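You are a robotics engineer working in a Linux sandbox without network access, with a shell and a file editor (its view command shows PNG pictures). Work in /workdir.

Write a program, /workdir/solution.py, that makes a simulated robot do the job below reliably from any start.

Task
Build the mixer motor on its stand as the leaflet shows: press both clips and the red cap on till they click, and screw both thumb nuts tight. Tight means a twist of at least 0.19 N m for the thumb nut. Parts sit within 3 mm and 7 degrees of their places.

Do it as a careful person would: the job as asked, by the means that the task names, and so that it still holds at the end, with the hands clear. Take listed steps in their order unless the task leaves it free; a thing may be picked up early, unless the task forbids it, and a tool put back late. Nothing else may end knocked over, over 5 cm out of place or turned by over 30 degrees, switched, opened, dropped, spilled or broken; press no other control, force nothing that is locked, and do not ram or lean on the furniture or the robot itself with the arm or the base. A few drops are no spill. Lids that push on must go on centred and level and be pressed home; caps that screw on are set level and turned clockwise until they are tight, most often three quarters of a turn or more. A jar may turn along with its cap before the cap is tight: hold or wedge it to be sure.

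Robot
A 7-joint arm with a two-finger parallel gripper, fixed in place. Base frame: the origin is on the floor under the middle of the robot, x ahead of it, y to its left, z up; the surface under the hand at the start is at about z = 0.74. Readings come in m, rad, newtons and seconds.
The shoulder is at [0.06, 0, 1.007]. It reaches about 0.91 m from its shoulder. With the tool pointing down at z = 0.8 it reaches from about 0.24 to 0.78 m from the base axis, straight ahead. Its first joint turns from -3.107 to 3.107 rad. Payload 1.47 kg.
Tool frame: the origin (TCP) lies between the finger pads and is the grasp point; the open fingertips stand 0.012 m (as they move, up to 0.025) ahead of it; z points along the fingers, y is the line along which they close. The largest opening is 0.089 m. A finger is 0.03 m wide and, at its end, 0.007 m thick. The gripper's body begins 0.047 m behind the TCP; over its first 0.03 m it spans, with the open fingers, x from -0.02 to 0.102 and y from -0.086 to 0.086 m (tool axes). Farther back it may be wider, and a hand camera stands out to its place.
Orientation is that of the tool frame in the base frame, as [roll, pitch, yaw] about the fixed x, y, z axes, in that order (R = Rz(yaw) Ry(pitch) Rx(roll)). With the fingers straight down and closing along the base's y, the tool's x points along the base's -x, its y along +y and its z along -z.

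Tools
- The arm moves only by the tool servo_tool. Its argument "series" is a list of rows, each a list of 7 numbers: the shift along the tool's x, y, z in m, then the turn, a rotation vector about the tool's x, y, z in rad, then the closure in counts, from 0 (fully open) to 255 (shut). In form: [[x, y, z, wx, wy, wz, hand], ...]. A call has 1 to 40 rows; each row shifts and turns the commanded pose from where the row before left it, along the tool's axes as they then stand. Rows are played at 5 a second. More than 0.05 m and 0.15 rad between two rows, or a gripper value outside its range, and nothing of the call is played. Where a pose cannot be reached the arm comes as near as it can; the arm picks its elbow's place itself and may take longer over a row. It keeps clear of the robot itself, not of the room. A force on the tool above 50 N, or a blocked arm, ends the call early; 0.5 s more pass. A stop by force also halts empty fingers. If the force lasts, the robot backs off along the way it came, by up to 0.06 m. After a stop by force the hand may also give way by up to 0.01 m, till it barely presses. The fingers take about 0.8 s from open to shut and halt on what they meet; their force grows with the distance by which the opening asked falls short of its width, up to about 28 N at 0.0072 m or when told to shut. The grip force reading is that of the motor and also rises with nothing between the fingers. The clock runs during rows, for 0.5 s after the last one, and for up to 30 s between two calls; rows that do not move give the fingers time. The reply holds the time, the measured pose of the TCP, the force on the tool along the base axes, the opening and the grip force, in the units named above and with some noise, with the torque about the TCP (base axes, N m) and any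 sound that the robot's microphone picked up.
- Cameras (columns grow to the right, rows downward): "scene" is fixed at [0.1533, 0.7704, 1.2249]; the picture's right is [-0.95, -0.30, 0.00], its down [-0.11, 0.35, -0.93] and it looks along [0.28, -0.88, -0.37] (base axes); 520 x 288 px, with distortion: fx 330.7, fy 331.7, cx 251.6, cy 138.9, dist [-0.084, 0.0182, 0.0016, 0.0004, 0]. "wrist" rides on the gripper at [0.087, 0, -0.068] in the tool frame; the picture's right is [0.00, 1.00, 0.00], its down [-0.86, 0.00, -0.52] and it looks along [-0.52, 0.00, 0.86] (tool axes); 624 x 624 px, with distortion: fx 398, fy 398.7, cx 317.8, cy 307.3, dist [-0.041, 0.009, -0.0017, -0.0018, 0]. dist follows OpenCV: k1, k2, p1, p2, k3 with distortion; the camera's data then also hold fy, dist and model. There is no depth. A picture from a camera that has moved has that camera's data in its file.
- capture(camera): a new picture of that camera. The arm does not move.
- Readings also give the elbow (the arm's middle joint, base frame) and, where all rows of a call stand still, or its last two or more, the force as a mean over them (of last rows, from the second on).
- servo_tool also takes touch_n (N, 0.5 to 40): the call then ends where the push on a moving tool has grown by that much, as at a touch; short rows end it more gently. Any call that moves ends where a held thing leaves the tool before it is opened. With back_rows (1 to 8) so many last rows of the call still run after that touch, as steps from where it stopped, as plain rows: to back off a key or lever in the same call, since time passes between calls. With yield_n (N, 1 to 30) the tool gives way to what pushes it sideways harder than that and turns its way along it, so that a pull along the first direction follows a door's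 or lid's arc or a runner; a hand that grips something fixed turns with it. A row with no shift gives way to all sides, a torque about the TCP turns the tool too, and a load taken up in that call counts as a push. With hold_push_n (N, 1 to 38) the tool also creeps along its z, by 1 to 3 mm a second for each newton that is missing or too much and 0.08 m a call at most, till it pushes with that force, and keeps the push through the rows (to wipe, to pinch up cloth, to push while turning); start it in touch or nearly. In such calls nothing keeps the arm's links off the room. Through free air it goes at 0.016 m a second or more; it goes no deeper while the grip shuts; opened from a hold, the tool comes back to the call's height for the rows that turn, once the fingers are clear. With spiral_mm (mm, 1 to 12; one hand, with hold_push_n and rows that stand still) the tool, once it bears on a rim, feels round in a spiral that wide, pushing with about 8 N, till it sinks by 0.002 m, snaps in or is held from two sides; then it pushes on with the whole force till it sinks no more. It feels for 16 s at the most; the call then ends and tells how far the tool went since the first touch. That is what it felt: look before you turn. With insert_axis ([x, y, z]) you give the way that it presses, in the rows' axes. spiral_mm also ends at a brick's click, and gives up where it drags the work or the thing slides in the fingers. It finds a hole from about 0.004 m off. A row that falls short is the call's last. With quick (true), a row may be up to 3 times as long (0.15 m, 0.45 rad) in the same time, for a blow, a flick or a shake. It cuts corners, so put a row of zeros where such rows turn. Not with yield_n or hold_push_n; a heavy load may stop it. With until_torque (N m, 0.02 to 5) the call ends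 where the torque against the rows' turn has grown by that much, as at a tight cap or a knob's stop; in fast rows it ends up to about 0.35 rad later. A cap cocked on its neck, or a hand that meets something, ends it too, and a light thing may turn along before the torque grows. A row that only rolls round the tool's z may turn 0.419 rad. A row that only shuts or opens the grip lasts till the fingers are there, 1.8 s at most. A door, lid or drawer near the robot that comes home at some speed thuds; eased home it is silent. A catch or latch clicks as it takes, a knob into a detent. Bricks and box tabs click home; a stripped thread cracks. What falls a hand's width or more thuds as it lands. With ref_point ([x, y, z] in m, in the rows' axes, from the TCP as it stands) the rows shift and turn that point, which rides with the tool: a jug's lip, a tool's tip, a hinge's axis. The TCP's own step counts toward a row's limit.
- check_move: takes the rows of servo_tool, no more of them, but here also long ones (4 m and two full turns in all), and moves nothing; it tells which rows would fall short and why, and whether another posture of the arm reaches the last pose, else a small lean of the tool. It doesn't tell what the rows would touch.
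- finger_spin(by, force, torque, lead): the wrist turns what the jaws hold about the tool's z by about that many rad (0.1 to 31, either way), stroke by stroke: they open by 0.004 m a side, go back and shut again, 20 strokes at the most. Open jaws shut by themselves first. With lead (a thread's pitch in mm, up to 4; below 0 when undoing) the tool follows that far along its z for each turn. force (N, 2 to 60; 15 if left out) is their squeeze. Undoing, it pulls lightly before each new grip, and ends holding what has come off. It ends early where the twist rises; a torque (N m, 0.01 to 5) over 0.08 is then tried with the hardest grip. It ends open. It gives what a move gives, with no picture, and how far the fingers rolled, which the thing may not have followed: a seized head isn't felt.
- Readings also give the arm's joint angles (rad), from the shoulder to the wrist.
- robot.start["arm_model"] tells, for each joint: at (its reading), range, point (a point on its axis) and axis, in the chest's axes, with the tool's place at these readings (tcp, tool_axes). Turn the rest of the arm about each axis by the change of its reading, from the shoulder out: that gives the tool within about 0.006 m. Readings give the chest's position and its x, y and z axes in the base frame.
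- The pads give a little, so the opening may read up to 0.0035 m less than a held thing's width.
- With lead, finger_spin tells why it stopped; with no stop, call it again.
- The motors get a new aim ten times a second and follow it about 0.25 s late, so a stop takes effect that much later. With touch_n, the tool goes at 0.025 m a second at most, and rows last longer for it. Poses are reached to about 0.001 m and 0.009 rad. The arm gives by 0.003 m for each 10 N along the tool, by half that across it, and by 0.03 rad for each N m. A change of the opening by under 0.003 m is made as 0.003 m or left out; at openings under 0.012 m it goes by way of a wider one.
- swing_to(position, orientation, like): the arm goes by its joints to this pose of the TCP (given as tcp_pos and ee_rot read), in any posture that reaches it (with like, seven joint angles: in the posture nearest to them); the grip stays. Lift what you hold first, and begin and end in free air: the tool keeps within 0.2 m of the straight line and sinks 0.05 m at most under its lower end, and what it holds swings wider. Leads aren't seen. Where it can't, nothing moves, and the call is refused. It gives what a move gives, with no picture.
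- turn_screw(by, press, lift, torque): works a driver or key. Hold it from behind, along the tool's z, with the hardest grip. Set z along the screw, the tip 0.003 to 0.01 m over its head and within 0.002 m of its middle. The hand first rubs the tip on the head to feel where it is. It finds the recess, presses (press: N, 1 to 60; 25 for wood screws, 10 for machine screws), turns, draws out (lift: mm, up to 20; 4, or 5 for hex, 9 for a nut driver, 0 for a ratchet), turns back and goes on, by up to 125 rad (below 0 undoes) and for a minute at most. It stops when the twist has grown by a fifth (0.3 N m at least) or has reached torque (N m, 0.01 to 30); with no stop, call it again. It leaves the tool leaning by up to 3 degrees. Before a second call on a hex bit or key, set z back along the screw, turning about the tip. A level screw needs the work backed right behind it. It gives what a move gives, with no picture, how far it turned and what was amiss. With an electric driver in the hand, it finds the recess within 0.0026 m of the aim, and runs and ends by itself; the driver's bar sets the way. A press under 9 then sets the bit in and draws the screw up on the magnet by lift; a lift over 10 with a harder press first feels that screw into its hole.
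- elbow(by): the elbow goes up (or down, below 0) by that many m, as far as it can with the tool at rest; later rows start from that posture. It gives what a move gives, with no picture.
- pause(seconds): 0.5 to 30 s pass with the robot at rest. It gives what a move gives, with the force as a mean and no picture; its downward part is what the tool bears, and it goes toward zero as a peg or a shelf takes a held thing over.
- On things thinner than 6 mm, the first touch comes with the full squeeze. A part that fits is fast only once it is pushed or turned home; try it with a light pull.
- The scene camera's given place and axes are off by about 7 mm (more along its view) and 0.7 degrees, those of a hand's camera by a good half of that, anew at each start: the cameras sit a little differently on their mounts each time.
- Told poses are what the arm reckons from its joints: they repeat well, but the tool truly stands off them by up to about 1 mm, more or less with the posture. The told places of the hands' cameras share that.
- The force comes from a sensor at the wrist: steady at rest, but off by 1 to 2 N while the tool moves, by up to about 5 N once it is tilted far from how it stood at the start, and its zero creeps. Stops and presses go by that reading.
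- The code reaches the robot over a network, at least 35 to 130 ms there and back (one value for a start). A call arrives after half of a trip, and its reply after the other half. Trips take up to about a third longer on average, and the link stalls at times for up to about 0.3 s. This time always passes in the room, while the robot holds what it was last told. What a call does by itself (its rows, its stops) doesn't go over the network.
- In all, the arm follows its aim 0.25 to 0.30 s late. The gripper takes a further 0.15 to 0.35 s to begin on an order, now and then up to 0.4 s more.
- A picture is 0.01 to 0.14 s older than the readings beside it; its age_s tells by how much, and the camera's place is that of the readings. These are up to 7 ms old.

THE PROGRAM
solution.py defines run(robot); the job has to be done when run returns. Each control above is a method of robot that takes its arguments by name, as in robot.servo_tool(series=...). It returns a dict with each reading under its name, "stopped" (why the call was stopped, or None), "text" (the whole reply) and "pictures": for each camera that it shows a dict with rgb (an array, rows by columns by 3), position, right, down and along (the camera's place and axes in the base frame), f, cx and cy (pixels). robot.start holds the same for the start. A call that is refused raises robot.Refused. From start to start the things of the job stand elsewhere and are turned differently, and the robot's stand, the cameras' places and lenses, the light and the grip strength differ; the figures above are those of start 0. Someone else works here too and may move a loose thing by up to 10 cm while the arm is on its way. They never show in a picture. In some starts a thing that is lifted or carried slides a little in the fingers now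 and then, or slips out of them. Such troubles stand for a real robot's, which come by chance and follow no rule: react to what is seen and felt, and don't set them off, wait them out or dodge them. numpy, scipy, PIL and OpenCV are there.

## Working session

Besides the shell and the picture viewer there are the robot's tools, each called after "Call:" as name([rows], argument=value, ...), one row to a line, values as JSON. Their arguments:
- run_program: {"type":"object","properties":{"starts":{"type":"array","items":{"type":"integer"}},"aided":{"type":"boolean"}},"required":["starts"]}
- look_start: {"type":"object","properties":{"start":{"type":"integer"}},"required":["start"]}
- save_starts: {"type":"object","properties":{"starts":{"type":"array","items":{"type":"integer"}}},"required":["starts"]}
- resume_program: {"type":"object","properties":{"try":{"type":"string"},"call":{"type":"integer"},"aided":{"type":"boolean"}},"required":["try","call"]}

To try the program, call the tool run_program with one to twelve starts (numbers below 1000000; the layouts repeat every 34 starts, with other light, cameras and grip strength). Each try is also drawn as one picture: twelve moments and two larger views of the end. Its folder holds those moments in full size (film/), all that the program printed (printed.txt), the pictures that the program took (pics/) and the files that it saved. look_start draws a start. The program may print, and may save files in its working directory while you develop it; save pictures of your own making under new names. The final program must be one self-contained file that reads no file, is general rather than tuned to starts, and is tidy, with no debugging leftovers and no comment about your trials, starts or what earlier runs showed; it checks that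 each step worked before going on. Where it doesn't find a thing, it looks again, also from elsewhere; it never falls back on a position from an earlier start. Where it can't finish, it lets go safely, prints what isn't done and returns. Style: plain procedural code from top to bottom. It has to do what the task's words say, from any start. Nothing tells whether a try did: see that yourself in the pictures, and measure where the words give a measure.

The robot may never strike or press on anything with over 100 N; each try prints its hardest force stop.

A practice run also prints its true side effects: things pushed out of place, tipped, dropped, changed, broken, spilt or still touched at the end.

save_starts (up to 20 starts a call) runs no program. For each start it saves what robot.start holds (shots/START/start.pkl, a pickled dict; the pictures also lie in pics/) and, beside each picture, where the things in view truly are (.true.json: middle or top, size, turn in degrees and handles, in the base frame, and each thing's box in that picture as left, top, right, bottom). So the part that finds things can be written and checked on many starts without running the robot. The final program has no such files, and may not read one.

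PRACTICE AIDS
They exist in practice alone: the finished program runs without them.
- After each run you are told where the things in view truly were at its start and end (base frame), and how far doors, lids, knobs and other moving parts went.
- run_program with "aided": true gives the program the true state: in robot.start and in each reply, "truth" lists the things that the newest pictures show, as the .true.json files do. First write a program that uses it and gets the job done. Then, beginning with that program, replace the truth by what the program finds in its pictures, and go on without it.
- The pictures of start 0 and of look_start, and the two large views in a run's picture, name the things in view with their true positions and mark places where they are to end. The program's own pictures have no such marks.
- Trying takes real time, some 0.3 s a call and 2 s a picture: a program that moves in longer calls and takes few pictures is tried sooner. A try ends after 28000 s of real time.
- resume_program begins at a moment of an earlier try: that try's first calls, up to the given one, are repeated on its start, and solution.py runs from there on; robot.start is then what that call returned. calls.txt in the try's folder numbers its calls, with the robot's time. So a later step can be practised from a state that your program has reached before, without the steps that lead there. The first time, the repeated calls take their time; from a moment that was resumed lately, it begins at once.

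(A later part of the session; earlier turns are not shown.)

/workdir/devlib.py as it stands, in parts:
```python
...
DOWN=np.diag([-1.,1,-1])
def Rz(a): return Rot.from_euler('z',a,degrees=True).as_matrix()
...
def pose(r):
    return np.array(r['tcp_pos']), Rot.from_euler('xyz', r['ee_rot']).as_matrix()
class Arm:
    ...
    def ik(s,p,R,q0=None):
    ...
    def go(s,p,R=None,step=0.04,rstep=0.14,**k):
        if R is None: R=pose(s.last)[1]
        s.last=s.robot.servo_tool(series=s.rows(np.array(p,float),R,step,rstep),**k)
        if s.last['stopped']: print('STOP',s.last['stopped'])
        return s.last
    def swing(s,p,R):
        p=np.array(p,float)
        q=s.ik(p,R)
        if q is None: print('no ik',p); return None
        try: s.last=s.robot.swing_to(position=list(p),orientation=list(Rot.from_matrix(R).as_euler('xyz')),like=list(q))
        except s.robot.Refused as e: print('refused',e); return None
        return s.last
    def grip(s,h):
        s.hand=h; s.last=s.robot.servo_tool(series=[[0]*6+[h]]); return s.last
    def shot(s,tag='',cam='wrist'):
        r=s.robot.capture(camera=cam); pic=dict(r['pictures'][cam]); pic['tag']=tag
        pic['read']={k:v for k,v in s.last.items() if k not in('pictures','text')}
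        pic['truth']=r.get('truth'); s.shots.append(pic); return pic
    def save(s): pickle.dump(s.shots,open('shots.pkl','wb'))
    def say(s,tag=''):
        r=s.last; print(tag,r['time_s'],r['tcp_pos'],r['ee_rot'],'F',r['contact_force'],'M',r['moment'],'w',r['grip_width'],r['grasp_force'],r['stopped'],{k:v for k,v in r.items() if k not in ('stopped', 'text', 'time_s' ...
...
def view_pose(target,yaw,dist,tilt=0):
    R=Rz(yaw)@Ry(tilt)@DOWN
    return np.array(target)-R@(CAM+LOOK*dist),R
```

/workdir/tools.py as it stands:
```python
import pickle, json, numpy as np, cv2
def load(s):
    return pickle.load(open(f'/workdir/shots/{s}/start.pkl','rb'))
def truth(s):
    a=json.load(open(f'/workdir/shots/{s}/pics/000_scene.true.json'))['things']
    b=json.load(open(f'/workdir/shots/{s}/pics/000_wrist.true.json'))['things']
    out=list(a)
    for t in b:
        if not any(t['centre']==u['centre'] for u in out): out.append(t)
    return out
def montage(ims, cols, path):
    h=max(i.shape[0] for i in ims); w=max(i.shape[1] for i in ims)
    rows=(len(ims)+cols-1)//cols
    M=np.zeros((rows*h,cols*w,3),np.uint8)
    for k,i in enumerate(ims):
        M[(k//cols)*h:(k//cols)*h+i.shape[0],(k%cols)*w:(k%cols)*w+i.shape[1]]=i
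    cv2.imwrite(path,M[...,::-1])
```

Call:
run_program(starts=[0])

```text
start 0: the program ran to its end; ended at 230 s after 145 calls; force stops 0; side effects: none; picture: runs/005_start0/film.png
truly, at the start (base frame, m): motor bearing middle [0.367, 0.229, 0.744], turned 9.0 degrees; motor bearing middle [0.373, 0.073, 0.744], turned 116.0 degrees; mixer armature middle [0.539, 0.228, 0.81], turned -50.0 degrees; air baffle middle [0.523, -0.403, 0.755], turned 84.0 degrees; wound stator middle [0.424, -0.182, 0.767], turned 118.0 degrees; insulating collar middle [0.421, -0.349, 0.749], turned 85.0 degrees; brush plate middle [0.693, -0.489, 0.746], turned 102.0 degrees; motor brush middle [0.436, 0.188, 0.757], turned -133.0 degrees; copper choke middle [0.427, 0.103, 0.758], turned -145.0 degrees; motor brush middle [0.664, 0.102, 0.748], turned 82.0 degrees; copper choke middle [0.479, 0.238, 0.749], turned -103.0 degrees; bearing bridge middle [0.539, -0.496, 0.757], turned 7.0 degrees; brush clip middle [0.477, 0.213, 0.749], turned -86.0 degrees; thumb nut middle [0.404, -0.086, 0.754], turned 43.0 degrees; brush clip middle [0.572, 0.126, 0.755], turned 74.0 degrees; thumb nut middle [0.585, -0.296, 0.754], turned -134.0 degrees
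truly, at the end (base frame, m): motor bearing middle [0.367, 0.229, 0.744], turned 9.0 degrees; motor bearing middle [0.373, 0.073, 0.744], turned 116.0 degrees; mixer armature middle [0.539, 0.228, 0.81], turned -50.0 degrees; air baffle middle [0.523, -0.403, 0.755], turned 84.0 degrees; wound stator middle [0.424, -0.182, 0.767], turned 118.0 degrees; insulating collar middle [0.421, -0.349, 0.749], turned 85.0 degrees; brush plate middle [0.693, -0.489, 0.746], turned 102.0 degrees; motor brush middle [0.436, 0.188, 0.757], turned -133.0 degrees; copper choke middle [0.427, 0.103, 0.758], turned -145.0 degrees; motor brush middle [0.664, 0.102, 0.748], turned 82.0 degrees; copper choke middle [0.479, 0.238, 0.749], turned -103.0 degrees; bearing bridge middle [0.539, -0.496, 0.757], turned 7.0 degrees; brush clip middle [0.477, 0.213, 0.749], turned -86.0 degrees; thumb nut middle [0.404, -0.086, 0.754], turned 43.0 degrees; brush clip middle [0.572, 0.126, 0.755], turned 74.0 degrees; thumb nut middle [0.585, -0.296, 0.754], turned -134.0 degrees
] M [0.02, 0.01, 0.01] w 0.0888 0.0 None {}
[-0.81, 0.916, 0.021, 1.038, -0.017, 1.189, -2.368]
nut180 142.3 [0.602, -0.2957, 0.8644] [-3.14, -0.005, 0.002] F [0.2, -0.2, 0.1] M [0.03, 0.04, 0.01] w 0.0888 0.0 None {}
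[-0.485, 0.592, -0.019, 1.52, 0.017, 1.026, -0.511]
nut 149.1 [0.4047, -0.0544, 0.8361] [3.136, -0.436, -1.568] F [0.0, -0.1, 0.5] M [0.03, -0.02, 0.01] w 0.0888 0.0 None {}
[0.023, -0.131, 0.028, 2.63, -0.639, 0.778, 2.11]
nut 155.7 [0.4075, -0.0853, 0.8404] [-3.142, 0.004, 0.0] F [0.0, -0.1, -0.2] M [0.02, 0.0, 0.01] w 0.0888 0.1 None {}
[-0.22, -0.157, -0.021, 2.616, -0.007, 0.684, -0.236]
nut 161.6 [0.4032, -0.0825, 0.8413] [-3.141, -0.002, 1.569] F [-0.1, 0.3, -0.3] M [-0.04, -0.01, 0.01] w 0.0888 0.0 None {}
[-0.19, -0.175, -0.047, 2.632, -0.012, 0.686, -1.796]
bearing 170.4 [0.3733, 0.1036, 0.8211] [3.14, -0.44, -1.569] F [-0.2, -0.1, 0.3] M [0.02, -0.05, 0.02] w 0.0888 0.0 None {}
[0.52, -0.03, 0.01, 2.545, -0.48, 0.92, 2.45]
bearing 176.8 [0.3763, 0.0728, 0.8268] [3.14, 0.003, -0.005] F [0.0, -0.1, 0.1] M [0.0, -0.01, 0.01] w 0.0888 0.1 None {}
[0.208, -0.229, 0.017, 2.738, 0.007, 0.637, 0.227]
bearing 182.7 [0.3727, 0.076, 0.8259] [-3.136, 0.0, 1.567] F [0.1, -0.3, 0.2] M [0.04, 0.01, 0.02] w 0.0888 0.1 None {}
[0.265, -0.237, -0.028, 2.747, -0.01, 0.635, -1.323]
choke 190.8 [0.4266, 0.1339, 0.8336] [3.138, -0.44, -1.578] F [-0.2, 0.0, 0.9] M [0.05, -0.04, 0.02] w 0.0888 0.0 None {}
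[0.469, 0.122, 0.066, 2.314, -0.457, 0.998, 2.421]
choke 197.1 [0.4306, 0.1022, 0.8395] [3.137, -0.002, -0.002] F [0.2, -0.1, -0.2] M [0.02, 0.03, 0.01] w 0.0888 0.0 None {}
[0.269, -0.07, 0.002, 2.527, -0.007, 0.684, 0.279]
choke 203.2 [0.4261, 0.1063, 0.8394] [-3.14, 0.002, 1.569] F [0.0, 0.0, 0.1] M [0.0, -0.01, 0.01] w 0.0888 0.0 None {}
[0.307, -0.079, -0.024, 2.538, -0.005, 0.684, -1.283]
clip 211.4 [0.5715, 0.1572, 0.8311] [3.141, -0.44, -1.572] F [-0.1, 0.1, 0.5] M [0.01, -0.04, 0.01] w 0.0888 0.2 None {}
[0.473, 0.518, -0.03, 1.751, -0.426, 1.11, 2.255]
clip 217.9 [0.5763, 0.1257, 0.837] [3.14, -0.002, -0.002] F [0.2, 0.0, 0.4] M [0.0, 0.02, 0.0] w 0.0888 0.0 None {}
[0.236, 0.361, 0.003, 1.965, -0.005, 0.813, 0.246]
clip 224.1 [0.5726, 0.1299, 0.8371] [3.142, -0.002, 1.572] F [0.1, 0.0, -0.1] M [0.0, 0.01, 0.01] w 0.0888 0.1 None {}
[0.257, 0.354, -0.01, 1.976, 0.005, 0.81, -1.328]
ring 229.8 [0.5974, 0.0002, 0.8645] [3.141, 0.0, 0.0] F [0.2, 0.0, 0.6] M [-0.02, 0.0, 0.0] w 0.0888 0.2 None {}
[-0.002, 0.337, 0.003, 1.915, -0.002, 0.892, 0.002]
```

```bash
cd /workdir; python3 -c "
from tools import *
S=pickle.load(open('runs/005_start0/shots.pkl','rb'))
print([(i,s['tag']) for i,s in enumerate(S)])
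print(S[0]['position'],S[0]['right'],S[0]['along'],S[0]['read'])
montage([s['rgb'][100:500,112:512] for s in S[:12]],4,'tmp/a.png')
montage([cv2.resize(s['rgb'][177:437,187:447],None,fx=1.5,fy=1.5,interpolation=cv2.INTER_CUBIC) for s in S[11:]],5,'tmp/b.png')
"; grep -i -E 'skip|refus|no ik|STOP' runs/005_start0/printed.txt
```

```text
[(0, 'stand'), (1, 'stand'), (2, 'stand'), (3, 'stand'), (4, 'stand'), (5, 'stand'), (6, 'stand'), (7, 'stand'), (8, 'stand'), (9, 'stand'), (10, 'stand'), (11, 'stator'), (12, 'stator'), (13, 'stator'), (14, 'collar'), (15, 'collar'), (16, 'collar'), (17, 'baffle'), (18, 'baffle'), (19, 'baffle'), (20, 'bridge'), (21, 'bridge'), (22, 'nut180'), (23, 'nut'), (24, 'nut'), (25, 'nut'), (26, 'bearing'), (27, 'bearing'), (28, 'bearing'), (29, 'choke'), (30, 'choke'), (31, 'choke'), (32, 'clip'), (33, 'clip'), (34, 'clip'), (35, 'ring')]
[ 0.439  -0.2244  1.0398] [-5.006e-01  8.657e-01  2.000e-04] [ 0.4462  0.2582 -0.8569] {'stopped': None, 'time_s': 7.3, 'tcp_pos': [0.5145, -0.1808, 0.9718], 'ee_rot': [3.141, -0.002, -2.618], 'contact_force': [0.2, -0.1, 0.6], 'moment': [0.01, 0.02, 0.0], 'grip_width': 0.0888, 'grasp_force': 0.0, 'joint angles': [-0.096, 0.066, -0.29, 1.951, 0.019, 1.127, 2.225], 'elbow': [0.1279, -0.0217, 1.296], "joints allow a turn about the tool's z of": [0.698, -5.236], 'chest position': [-0.0001, 0.0002, 1.0069], 'chest axes': [[1.0, 0.0, 0.0], [0.0, 1.0, 0.0], [0.0, 0.0, 1.0]]}
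dict_keys(['stopped', 'text', 'taken', 'pictures'])
no ik [ 0.54272 -0.496    0.98   ]
```

View /workdir/tmp/a.png

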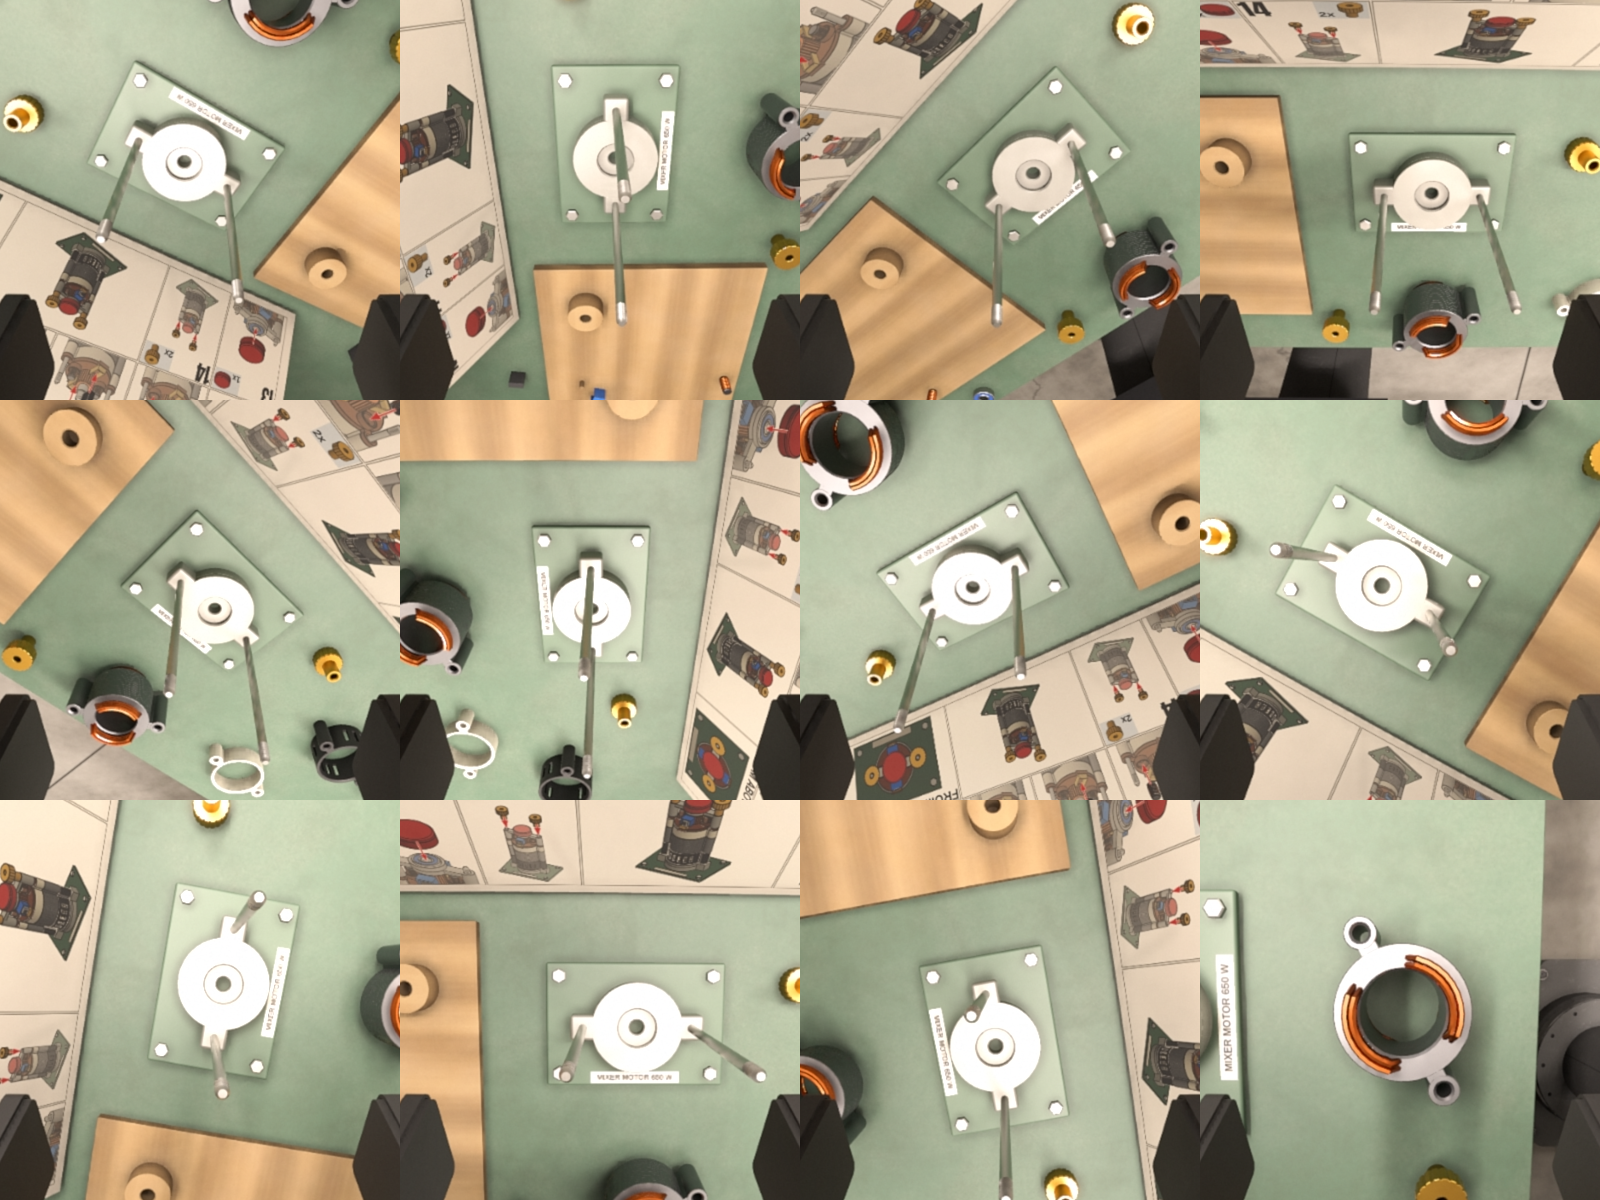

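View /workdir/tmp/b.png

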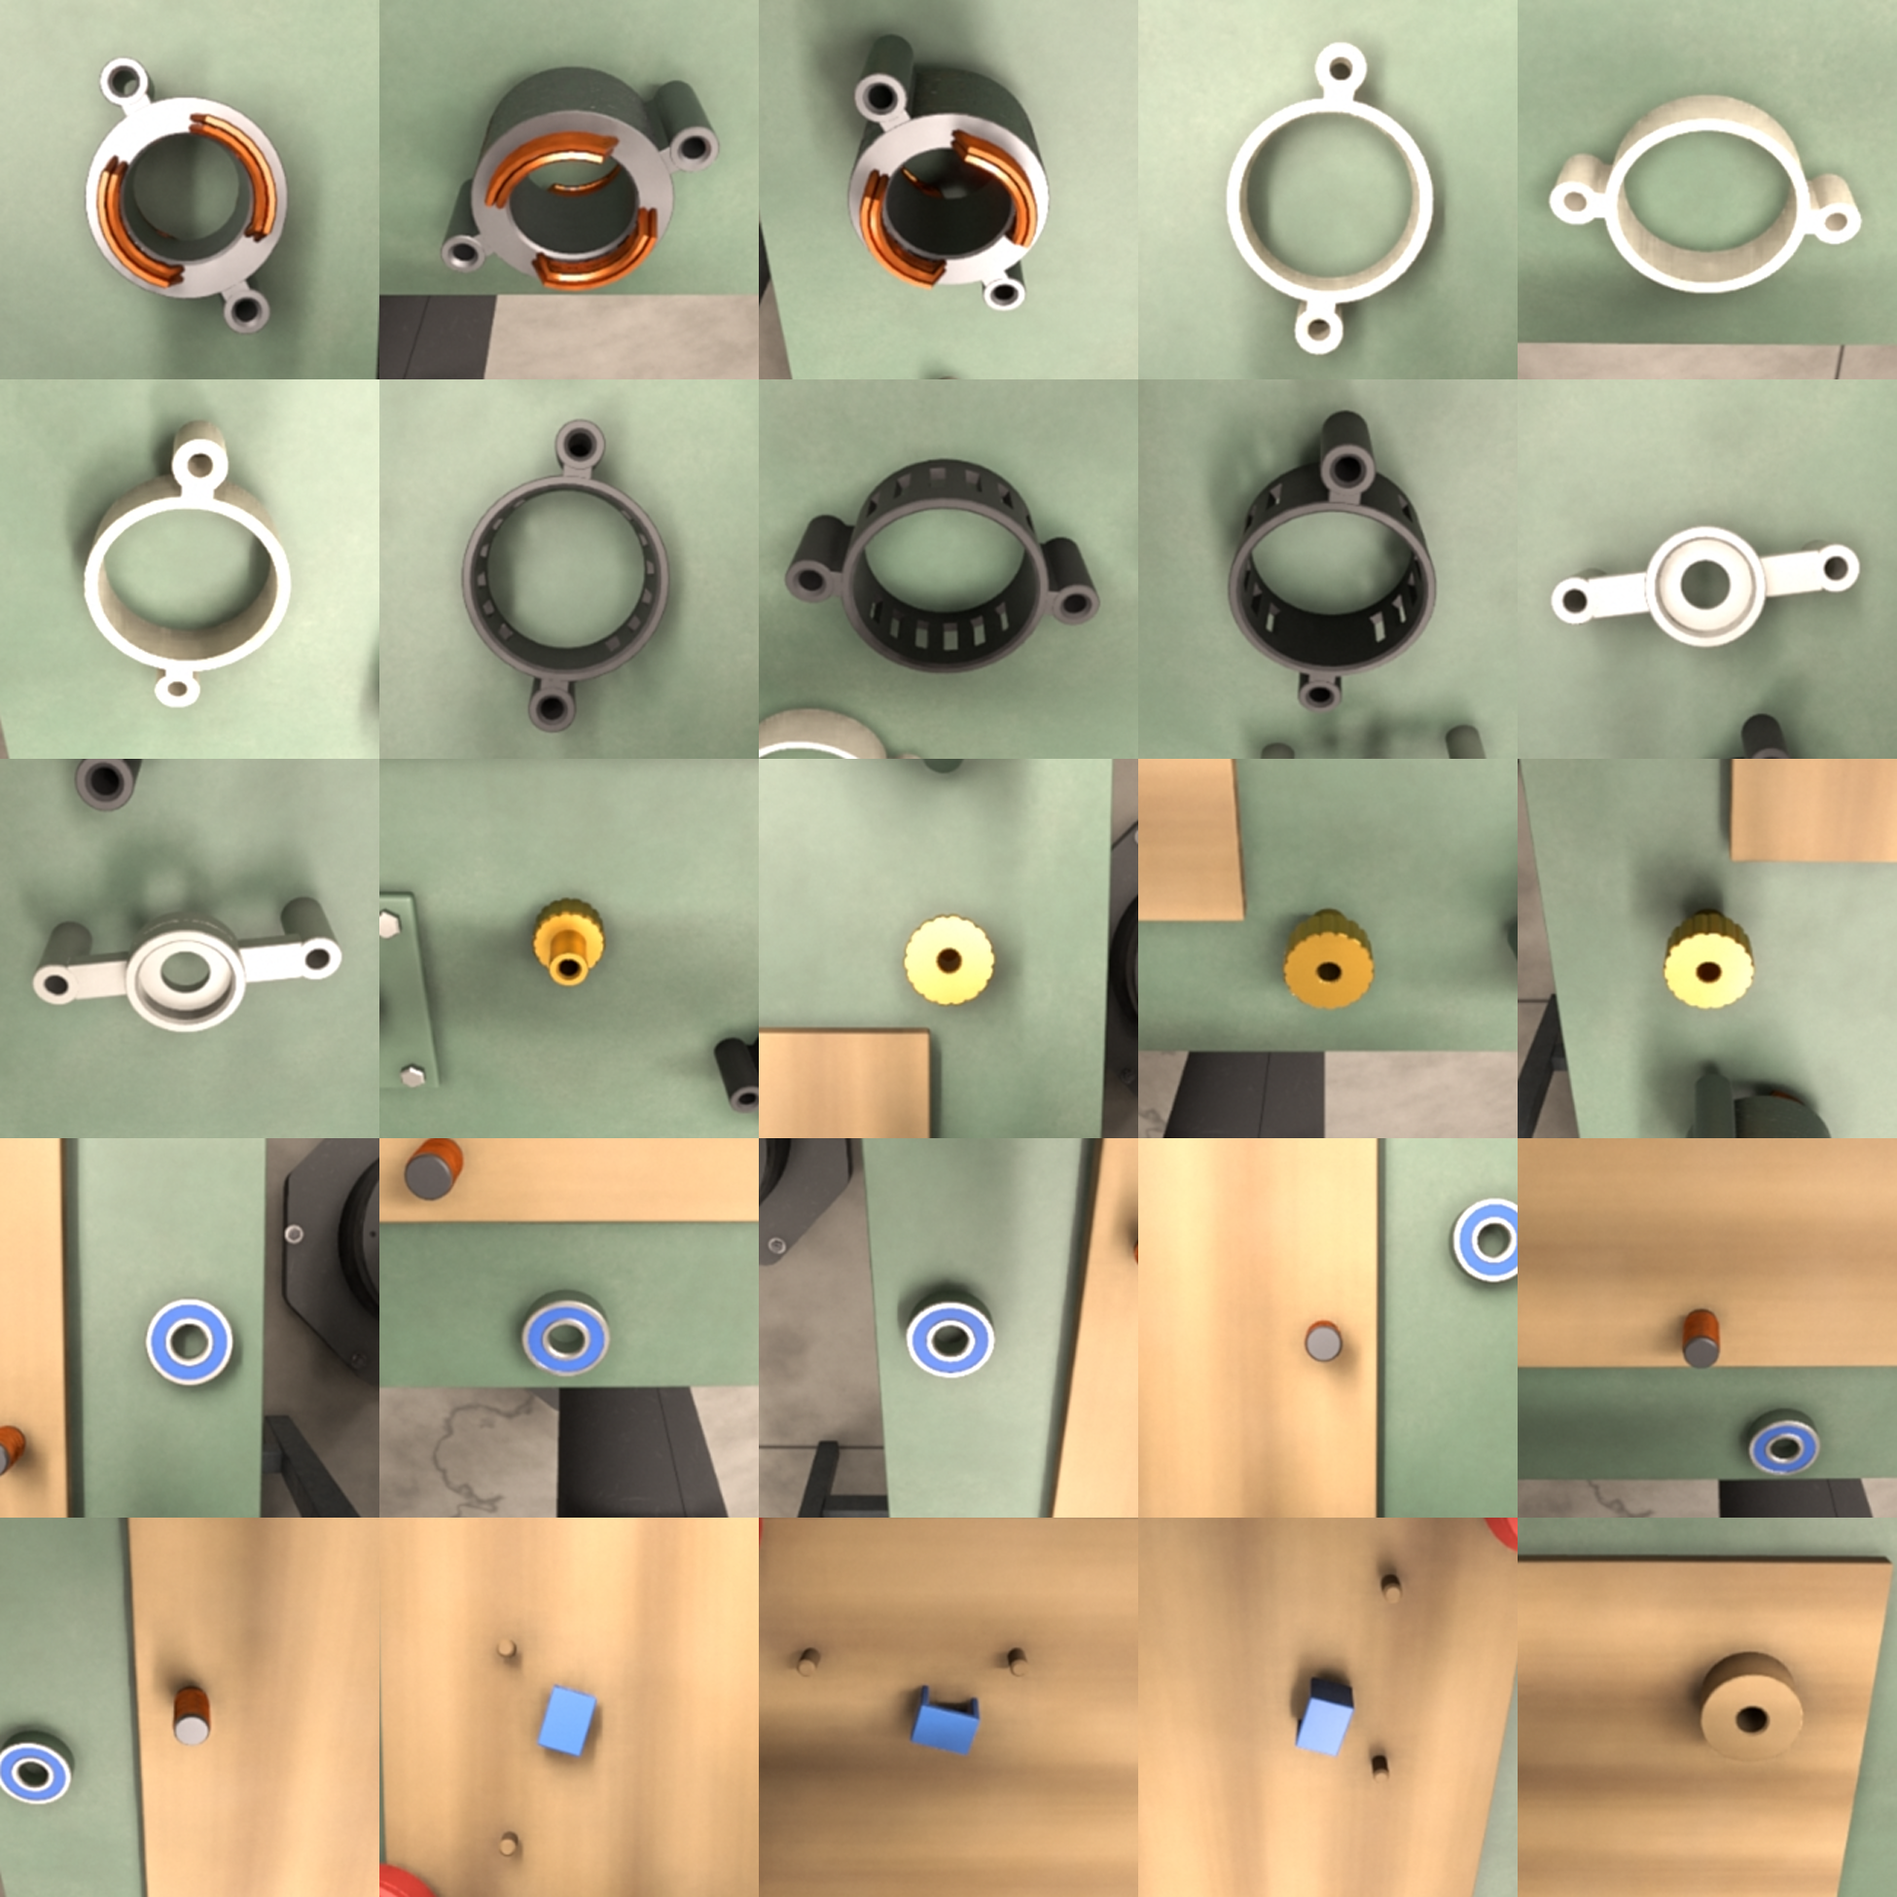

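View /workdir/runs/005_start0/film.png

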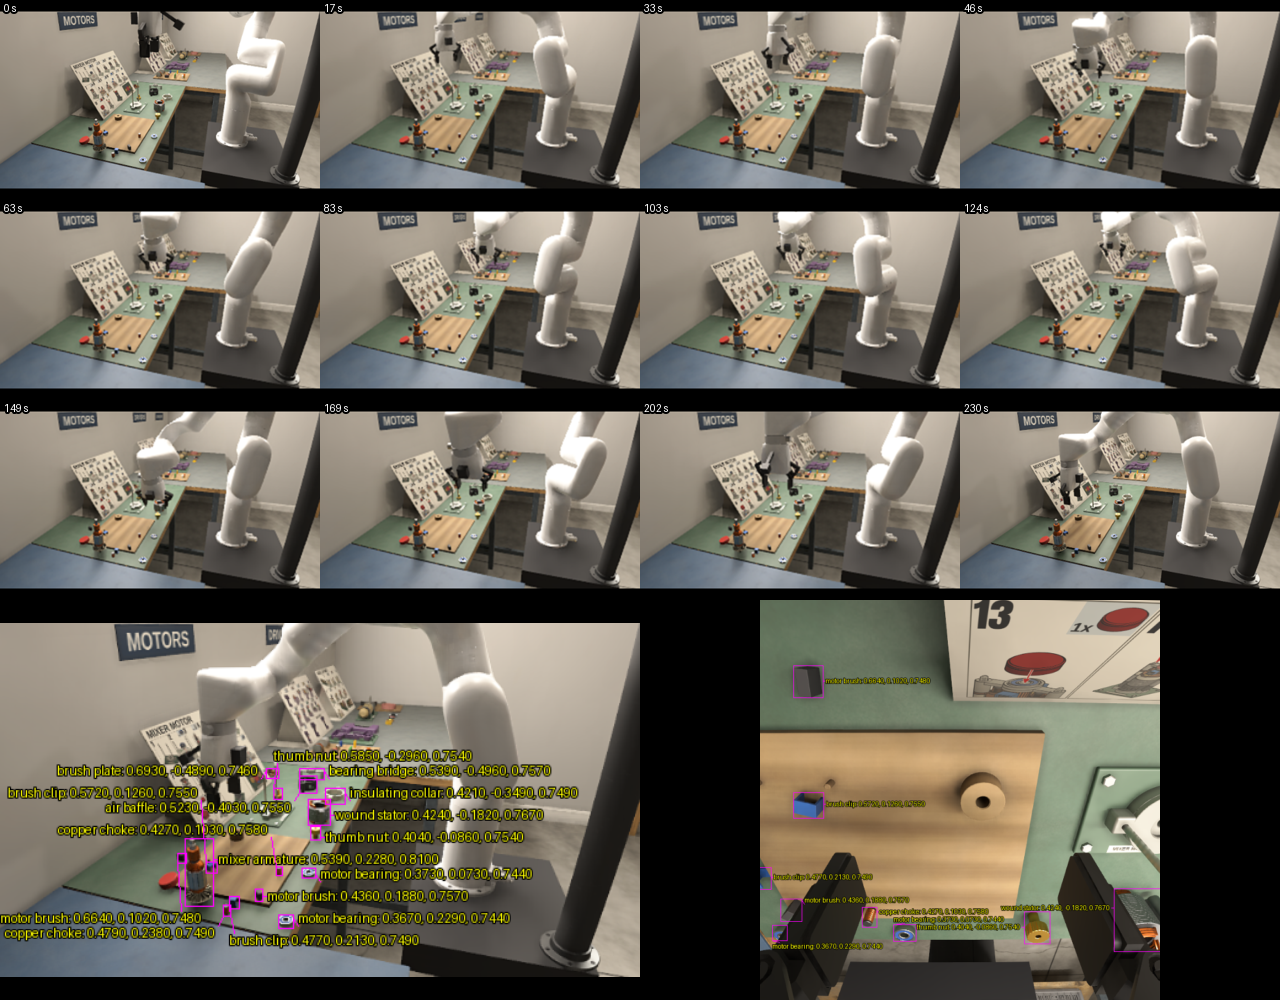

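```bash
cd /workdir; ls -la runs/005_start0/film; python3 -c "
import cv2,glob
for f in sorted(glob.glob('runs/005_start0/film/*'))[:3]: print(f,cv2.imread(f).shape)"; pip list 2>/dev/null | head -50; which gcc g++ cc
```

```text
total 2504
drwxr-xr-x 2 agent agent   4096 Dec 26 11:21 .
drwxr-xr-x 4 agent agent   4096 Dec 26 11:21 ..
-rw-r--r-- 1 agent agent 227976 Jan  1  1970 00_0s.png
-rw-r--r-- 1 agent agent 209403 Jan  1  1970 01_17s.png
-rw-r--r-- 1 agent agent 209235 Jan  1  1970 02_33s.png
-rw-r--r-- 1 agent agent 208308 Jan  1  1970 03_46s.png
-rw-r--r-- 1 agent agent 208425 Jan  1  1970 04_63s.png
-rw-r--r-- 1 agent agent 207415 Jan  1  1970 05_83s.png
-rw-r--r-- 1 agent agent 207096 Jan  1  1970 06_103s.png
-rw-r--r-- 1 agent agent 208504 Jan  1  1970 07_124s.png
-rw-r--r-- 1 agent agent 205648 Jan  1  1970 08_149s.png
-rw-r--r-- 1 agent agent 207004 Jan  1  1970 09_169s.png
-rw-r--r-- 1 agent agent 208421 Jan  1  1970 10_202s.png
-rw-r--r-- 1 agent agent 226102 Jan  1  1970 11_230s.png
runs/005_start0/film/00_0s.png (400, 640, 3)
runs/005_start0/film/01_17s.png (400, 640, 3)
runs/005_start0/film/02_33s.png (400, 640, 3)which: no gcc in (/usr/local/sbin:/usr/local/bin:/usr/sbin:/usr/bin:/sbin:/bin)
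which: no g++ in (/usr/local/sbin:/usr/local/bin:/usr/sbin:/usr/bin:/sbin:/bin)
which: no cc in (/usr/local/sbin:/usr/local/bin:/usr/sbin:/usr/bin:/sbin:/bin)
```

```bash
cd /workdir; cat > solution.py <<'EOF'
import sys; sys.path.insert(0,'/workdir')
from devlib import *
def run(robot):
    a=Arm(robot)
    def look(tag,t,yaw,dist,tilt=0,top=1.0):
        p,R=view_pose(t,yaw,dist,tilt)
        if a.ik(p,R) is None: print('skip',tag,yaw); return
        p0,R0=pose(a.last)
        if p0[2]<top: a.go([p0[0],p0[1],top])
        if a.swing([p[0],p[1],max(p[2],top)],R) is None: return
        a.go(p,R)
        a.shot(tag)
    if abs(robot.start['tcp_pos'][0]-0.3654)<0.002:
        sc=robot.start['pictures']['scene']
        c=np.array(sc['position'])+0.36*np.array(sc['along'])
        az=np.degrees(np.arctan2(sc['along'][1],sc['along'][0]))
        for yaw,hs in ((az+180,(0,128,200,255)),(az+90,(255,0)),(az,(0,)),):
            a.swing(c+[0,0,-0.05],Rz(yaw)@DOWN)
            for h in hs:
                a.grip(h); a.shot(f'g{h}','scene'); a.say()
        a.swing(c+[0,0,-0.13],Rz(az+90)@DOWN); a.shot('g0','scene')
        R=Rz(90)@DOWN
        a.swing([0.48,0.02,0.95],R)
        for h in (0,40,80,120,160,200,220,240,255):
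            a.go([0.48,0.02,0.80],R); a.grip(h); a.shot(f'f{h}')
            a.go([0.48,0.02,0.779],R)
            a.go([0.48,0.02,0.755],R,step=0.001,touch_n=3); a.say(f'touch {h}')
            a.last=robot.pause(seconds=0.5); a.say('  rest')
        a.go([0.48,0.02,0.80],R); a.grip(0)
    else:
        for tag,t,d in (('plate',[0.474,0.005,0.746],0.15),('arm',[0.276,0.175,0.82],0.24),('brush',[0.515,0.033,0.744],0.14),('cap',[0.385,0.235,0.755],0.16),('bearing',[0.337,0.488,0.75],0.16)):
            for yaw,tilt in ((90,25),(180,0),(-90,0),(135,-25),(-135,0)):
                if tag in('cap','bearing') and yaw not in (180,135): continue
                if tag=='brush' and yaw not in (180,90,-90): continue
                look(tag,t,yaw,d+(0.03 if tilt<0 else 0),tilt,0.98)
    a.save()
EOF
```

```text
(no output)
```

Call:
run_program(starts=[0,1])

```text
start 0: the program ran to its end; ended at 100 s after 76 calls; force stops 0; side effects: none; picture: runs/006_start0/film.png
truly, at the start (base frame, m): motor bearing middle [0.367, 0.229, 0.744], turned 9.0 degrees; motor bearing middle [0.373, 0.073, 0.744], turned 116.0 degrees; mixer armature middle [0.539, 0.228, 0.81], turned -50.0 degrees; air baffle middle [0.523, -0.403, 0.755], turned 84.0 degrees; wound stator middle [0.424, -0.182, 0.767], turned 118.0 degrees; insulating collar middle [0.421, -0.349, 0.749], turned 85.0 degrees; brush plate middle [0.693, -0.489, 0.746], turned 102.0 degrees; motor brush middle [0.436, 0.188, 0.757], turned -133.0 degrees; copper choke middle [0.427, 0.103, 0.758], turned -145.0 degrees; motor brush middle [0.664, 0.102, 0.748], turned 82.0 degrees; copper choke middle [0.479, 0.238, 0.749], turned -103.0 degrees; bearing bridge middle [0.539, -0.496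, 0.757], turned 7.0 degrees; brush clip middle [0.477, 0.213, 0.749], turned -86.0 degrees; thumb nut middle [0.404, -0.086, 0.754], turned 43.0 degrees; brush clip middle [0.572, 0.126, 0.755], turned 74.0 degrees; thumb nut middle [0.585, -0.296, 0.754], turned -134.0 degrees
truly, at the end (base frame, m): motor bearing middle [0.367, 0.229, 0.744], turned 9.0 degrees; motor bearing middle [0.373, 0.073, 0.744], turned 116.0 degrees; mixer armature middle [0.539, 0.228, 0.81], turned -50.0 degrees; air baffle middle [0.523, -0.403, 0.755], turned 84.0 degrees; wound stator middle [0.424, -0.182, 0.767], turned 118.0 degrees; insulating collar middle [0.421, -0.349, 0.749], turned 85.0 degrees; motor brush middle [0.436, 0.188, 0.757], turned -133.0 degrees; copper choke middle [0.427, 0.103, 0.758], turned -145.0 degrees; motor brush middle [0.664, 0.102, 0.748], turned 82.0 degrees; copper choke middle [0.479, 0.238, 0.749], turned -103.0 degrees; bearing bridge middle [0.539, -0.496, 0.757], turned 7.0 degrees; brush clip middle [0.477, 0.213, 0.749], turned -86.0 degrees; thumb nut middle [0.404, -0.086, 0.754], turned 43.0 degrees; brush clip middle [0.572, 0.126, 0.755], turned 74.0 degrees; bearing cap middle [0.63, 0.194, 0.752], turned -80.0 degrees; motor parts board middle [0.52, 0.07, 0.753], turned -90.0 degrees
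far along as the tool got {'stopped in row 8': "the force on the tool changed by as much as was asked; the commanded pose now lies on the row's line, as far along as the tool got"}
  rest 77.6 [0.4802, 0.0199, 0.7739] [3.141, 0.002, -1.572] F [0.1, 0.0, 0.3] M [0.0, 0.02, 0.01] w 0.0197 0.0 None {'mean force': [0.11, -0.04, 0.37]}
STOP stopped in row 7: the force on the tool changed by as much as was asked; the commanded pose now lies on the row's line, as far along as the tool got
touch 220 83.3 [0.4798, 0.0199, 0.7743] [3.14, -0.004, -1.569] F [0.0, 0.0, 0.3] M [0.0, -0.01, 0.01] w 0.0124 0.0 stopped in row 7: the force on the tool changed by as much as was asked; the commanded pose now lies on the row's line, as far along as the tool got {'stopped in row 7': "the force on the tool changed by as much as was asked; the commanded pose now lies on the row's line, as far along as the tool got"}
  rest 84.4 [0.4798, 0.0199, 0.7743] [3.14, -0.004, -1.569] F [0.1, 0.0, 0.2] M [0.0, 0.01, 0.01] w 0.0124 0.1 None {'mean force': [0.09, 0.01, 0.24]}
STOP stopped in row 7: the force on the tool changed by as much as was asked; the commanded pose now lies on the row's line, as far along as the tool got
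touch 240 89.6 [0.48, 0.0198, 0.7736] [3.14, 0.005, -1.569] F [0.0, -0.1, 0.4] M [0.02, 0.03, 0.01] w 0.0051 0.0 stopped in row 7: the force on the tool changed by as much as was asked; the commanded pose now lies on the row's line, as far along as the tool got {'stopped in row 7': "the force on the tool changed by as much as was asked; the commanded pose now lies on the row's line, as far along as the tool got"}
  rest 90.7 [0.4801, 0.0198, 0.7736] [3.14, 0.005, -1.569] F [0.0, -0.1, 0.2] M [0.02, 0.0, 0.01] w 0.0051 0.0 None {'mean force': [-0.02, -0.17, 0.15]}
STOP stopped in row 8: the force on the tool changed by as much as was asked; the commanded pose now lies on the row's line, as far along as the tool got
touch 255 96.1 [0.4805, 0.0202, 0.7732] [-3.138, 0.0, -1.569] F [0.2, -0.3, 0.5] M [0.05, 0.02, 0.0] w 0.0 21.8 stopped in row 8: the force on the tool changed by as much as was asked; the commanded pose now lies on the row's line, as far along as the tool got {'stopped in row 8': "the force on the tool changed by as much as was asked; the commanded pose now lies on the row's line, as far along as the tool got"}
  rest 97.2 [0.4804, 0.0201, 0.7732] [-3.138, 0.0, -1.569] F [0.2, -0.3, 0.3] M [0.05, 0.03, 0.0] w 0.0 21.5 None {'mean force': [0.19, -0.21, 0.3]}

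start 1: the program ran to its end; ended at 98 s after 67 calls; force stops 0; side effects: none; picture: runs/006_start1/film.png
truly, at the start (base frame, m): motor bearing middle [0.281, 0.351, 0.753], turned -137.0 degrees; motor bearing middle [0.337, 0.488, 0.751], turned -42.0 degrees; mixer armature middle [0.276, 0.175, 0.81], turned -55.0 degrees; air baffle middle [0.415, 0.118, 0.755], turned -105.0 degrees; wound stator middle [0.644, 0.023, 0.767], turned 0.0 degrees; insulating collar middle [0.731, -0.112, 0.749], turned -172.0 degrees; brush plate middle [0.474, 0.005, 0.746], turned 85.0 degrees; motor brush middle [0.515, 0.033, 0.744], turned -48.0 degrees; copper choke middle [0.446, 0.465, 0.749], turned 51.0 degrees; motor brush middle [0.198, 0.456, 0.748], turned 127.0 degrees; copper choke middle [0.132, 0.333, 0.749], turned -162.0 degrees; bearing bridge middle [0.815, 0.003, 0.757], turned -99.0 degrees; brush clip middle [0.262, 0.522, 0.746], turned -46.0 degrees; thumb nut middle [0.486, 0.285, 0.754], turned -159.0 degrees; brush clip middle [0.579, 0.092, 0.746], turned -107.0 degrees; thumb nut middle [0.218, 0.404, 0.763], turned -105.0 degrees
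truly, at the end (base frame, m): motor bearing middle [0.281, 0.351, 0.753], turned -137.0 degrees; motor bearing middle [0.337, 0.488, 0.751], turned -42.0 degrees; mixer armature middle [0.276, 0.175, 0.81], turned -55.0 degrees; air baffle middle [0.415, 0.118, 0.755], turned -105.0 degrees; wound stator middle [0.644, 0.023, 0.767], turned 0.0 degrees; insulating collar middle [0.731, -0.112, 0.749], turned -172.0 degrees; brush plate middle [0.474, 0.005, 0.746], turned 85.0 degrees; motor brush middle [0.515, 0.033, 0.744], turned -48.0 degrees; copper choke middle [0.446, 0.465, 0.749], turned 51.0 degrees; motor brush middle [0.198, 0.456, 0.748], turned 127.0 degrees; copper choke middle [0.132, 0.333, 0.749], turned -162.0 degrees; brush clip middle [0.262, 0.522, 0.746], turned -46.0 degrees; thumb nut middle [0.486, 0.285, 0.754], turned -159.0 degrees; brush clip middle [0.579, 0.092, 0.746], turned -107.0 degrees; thumb nut middle [0.218, 0.404, 0.763], turned -105.0 degrees; bearing cap middle [0.384, 0.22, 0.754], turned -26.0 degrees
```

```bash
cd /workdir; grep rest runs/006_start0/printed.txt | cut -c1-120; python3 -c "
from tools import *
S=pickle.load(open('runs/006_start0/shots.pkl','rb'))
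print([(i,s['tag'],s['read']['grip_width']) for i,s in enumerate(S)])
montage([cv2.resize(s['rgb'][:230,140:370],None,fx=2,fy=2,interpolation=cv2.INTER_CUBIC) for s in S[:8]]+[cv2.resize(S[i]['rgb'],(460,460),interpolation=cv2.INTER_AREA) for i in (8,11,13,16)],4,'tmp/a.png')
S=pickle.load(open('runs/006_start1/shots.pkl','rb'))
print([(i,s['tag']) for i,s in enumerate(S)])
montage([cv2.resize(s['rgb'][167:447,177:457],None,fx=1.4,fy=1.4,interpolation=cv2.INTER_CUBIC) for s in S],5,'tmp/b.png')
"
```

```text
  rest 42.6 [0.4801, 0.0201, 0.7613] [-3.14, -0.001, -1.569] F [-0.1, 0.1, 0.2] M [-0.01, 0.01, 0.01] w 0.0883 0.1 None 
  rest 50.7 [0.4801, 0.0203, 0.7665] [-3.141, -0.002, -1.569] F [0.0, 0.1, 0.6] M [0.0, 0.0, 0.0] w 0.0745 0.3 None {'me
  rest 57.8 [0.4803, 0.02, 0.7698] [-3.14, -0.002, -1.569] F [-0.2, -0.1, 0.3] M [0.01, 0.0, 0.01] w 0.0605 0.2 None {'m
  rest 64.4 [0.4799, 0.0204, 0.7722] [-3.14, -0.002, -1.569] F [-0.1, -0.1, 0.2] M [0.02, -0.02, 0.01] w 0.0464 0.0 None
  rest 70.7 [0.48, 0.0196, 0.7736] [-3.141, -0.003, -1.569] F [0.0, -0.1, 0.3] M [0.02, 0.0, 0.0] w 0.0335 0.1 None {'me
  rest 77.6 [0.4802, 0.0199, 0.7739] [3.141, 0.002, -1.572] F [0.1, 0.0, 0.3] M [0.0, 0.02, 0.01] w 0.0197 0.0 None {'me
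  rest 84.4 [0.4798, 0.0199, 0.7743] [3.14, -0.004, -1.569] F [0.1, 0.0, 0.2] M [0.0, 0.01, 0.01] w 0.0124 0.1 None {'me
  rest 90.7 [0.4801, 0.0198, 0.7736] [3.14, 0.005, -1.569] F [0.0, -0.1, 0.2] M [0.02, 0.0, 0.01] w 0.0051 0.0 None {'me
  rest 97.2 [0.4804, 0.0201, 0.7732] [-3.138, 0.0, -1.569] F [0.2, -0.3, 0.3] M [0.05, 0.03, 0.0] w 0.0 21.5 None {'mean
[(0, 'g0', 0.0888), (1, 'g128', 0.044), (2, 'g200', 0.0192), (3, 'g255', 0.0), (4, 'g255', 0.0), (5, 'g0', 0.0883), (6, 'g0', 0.0883), (7, 'g0', 0.0883), (8, 'f0', 0.0883), (9, 'f40', 0.0745), (10, 'f80', 0.0605), (11, 'f120', 0.0464), (12, 'f160', 0.0335), (13, 'f200', 0.0197), (14, 'f220', 0.0124), (15, 'f240', 0.0051), (16, 'f255', 0.0)]
[(0, 'plate'), (1, 'plate'), (2, 'plate'), (3, 'plate'), (4, 'plate'), (5, 'arm'), (6, 'arm'), (7, 'arm'), (8, 'arm'), (9, 'arm'), (10, 'brush'), (11, 'brush'), (12, 'brush'), (13, 'cap'), (14, 'cap'), (15, 'bearing'), (16, 'bearing')]
```

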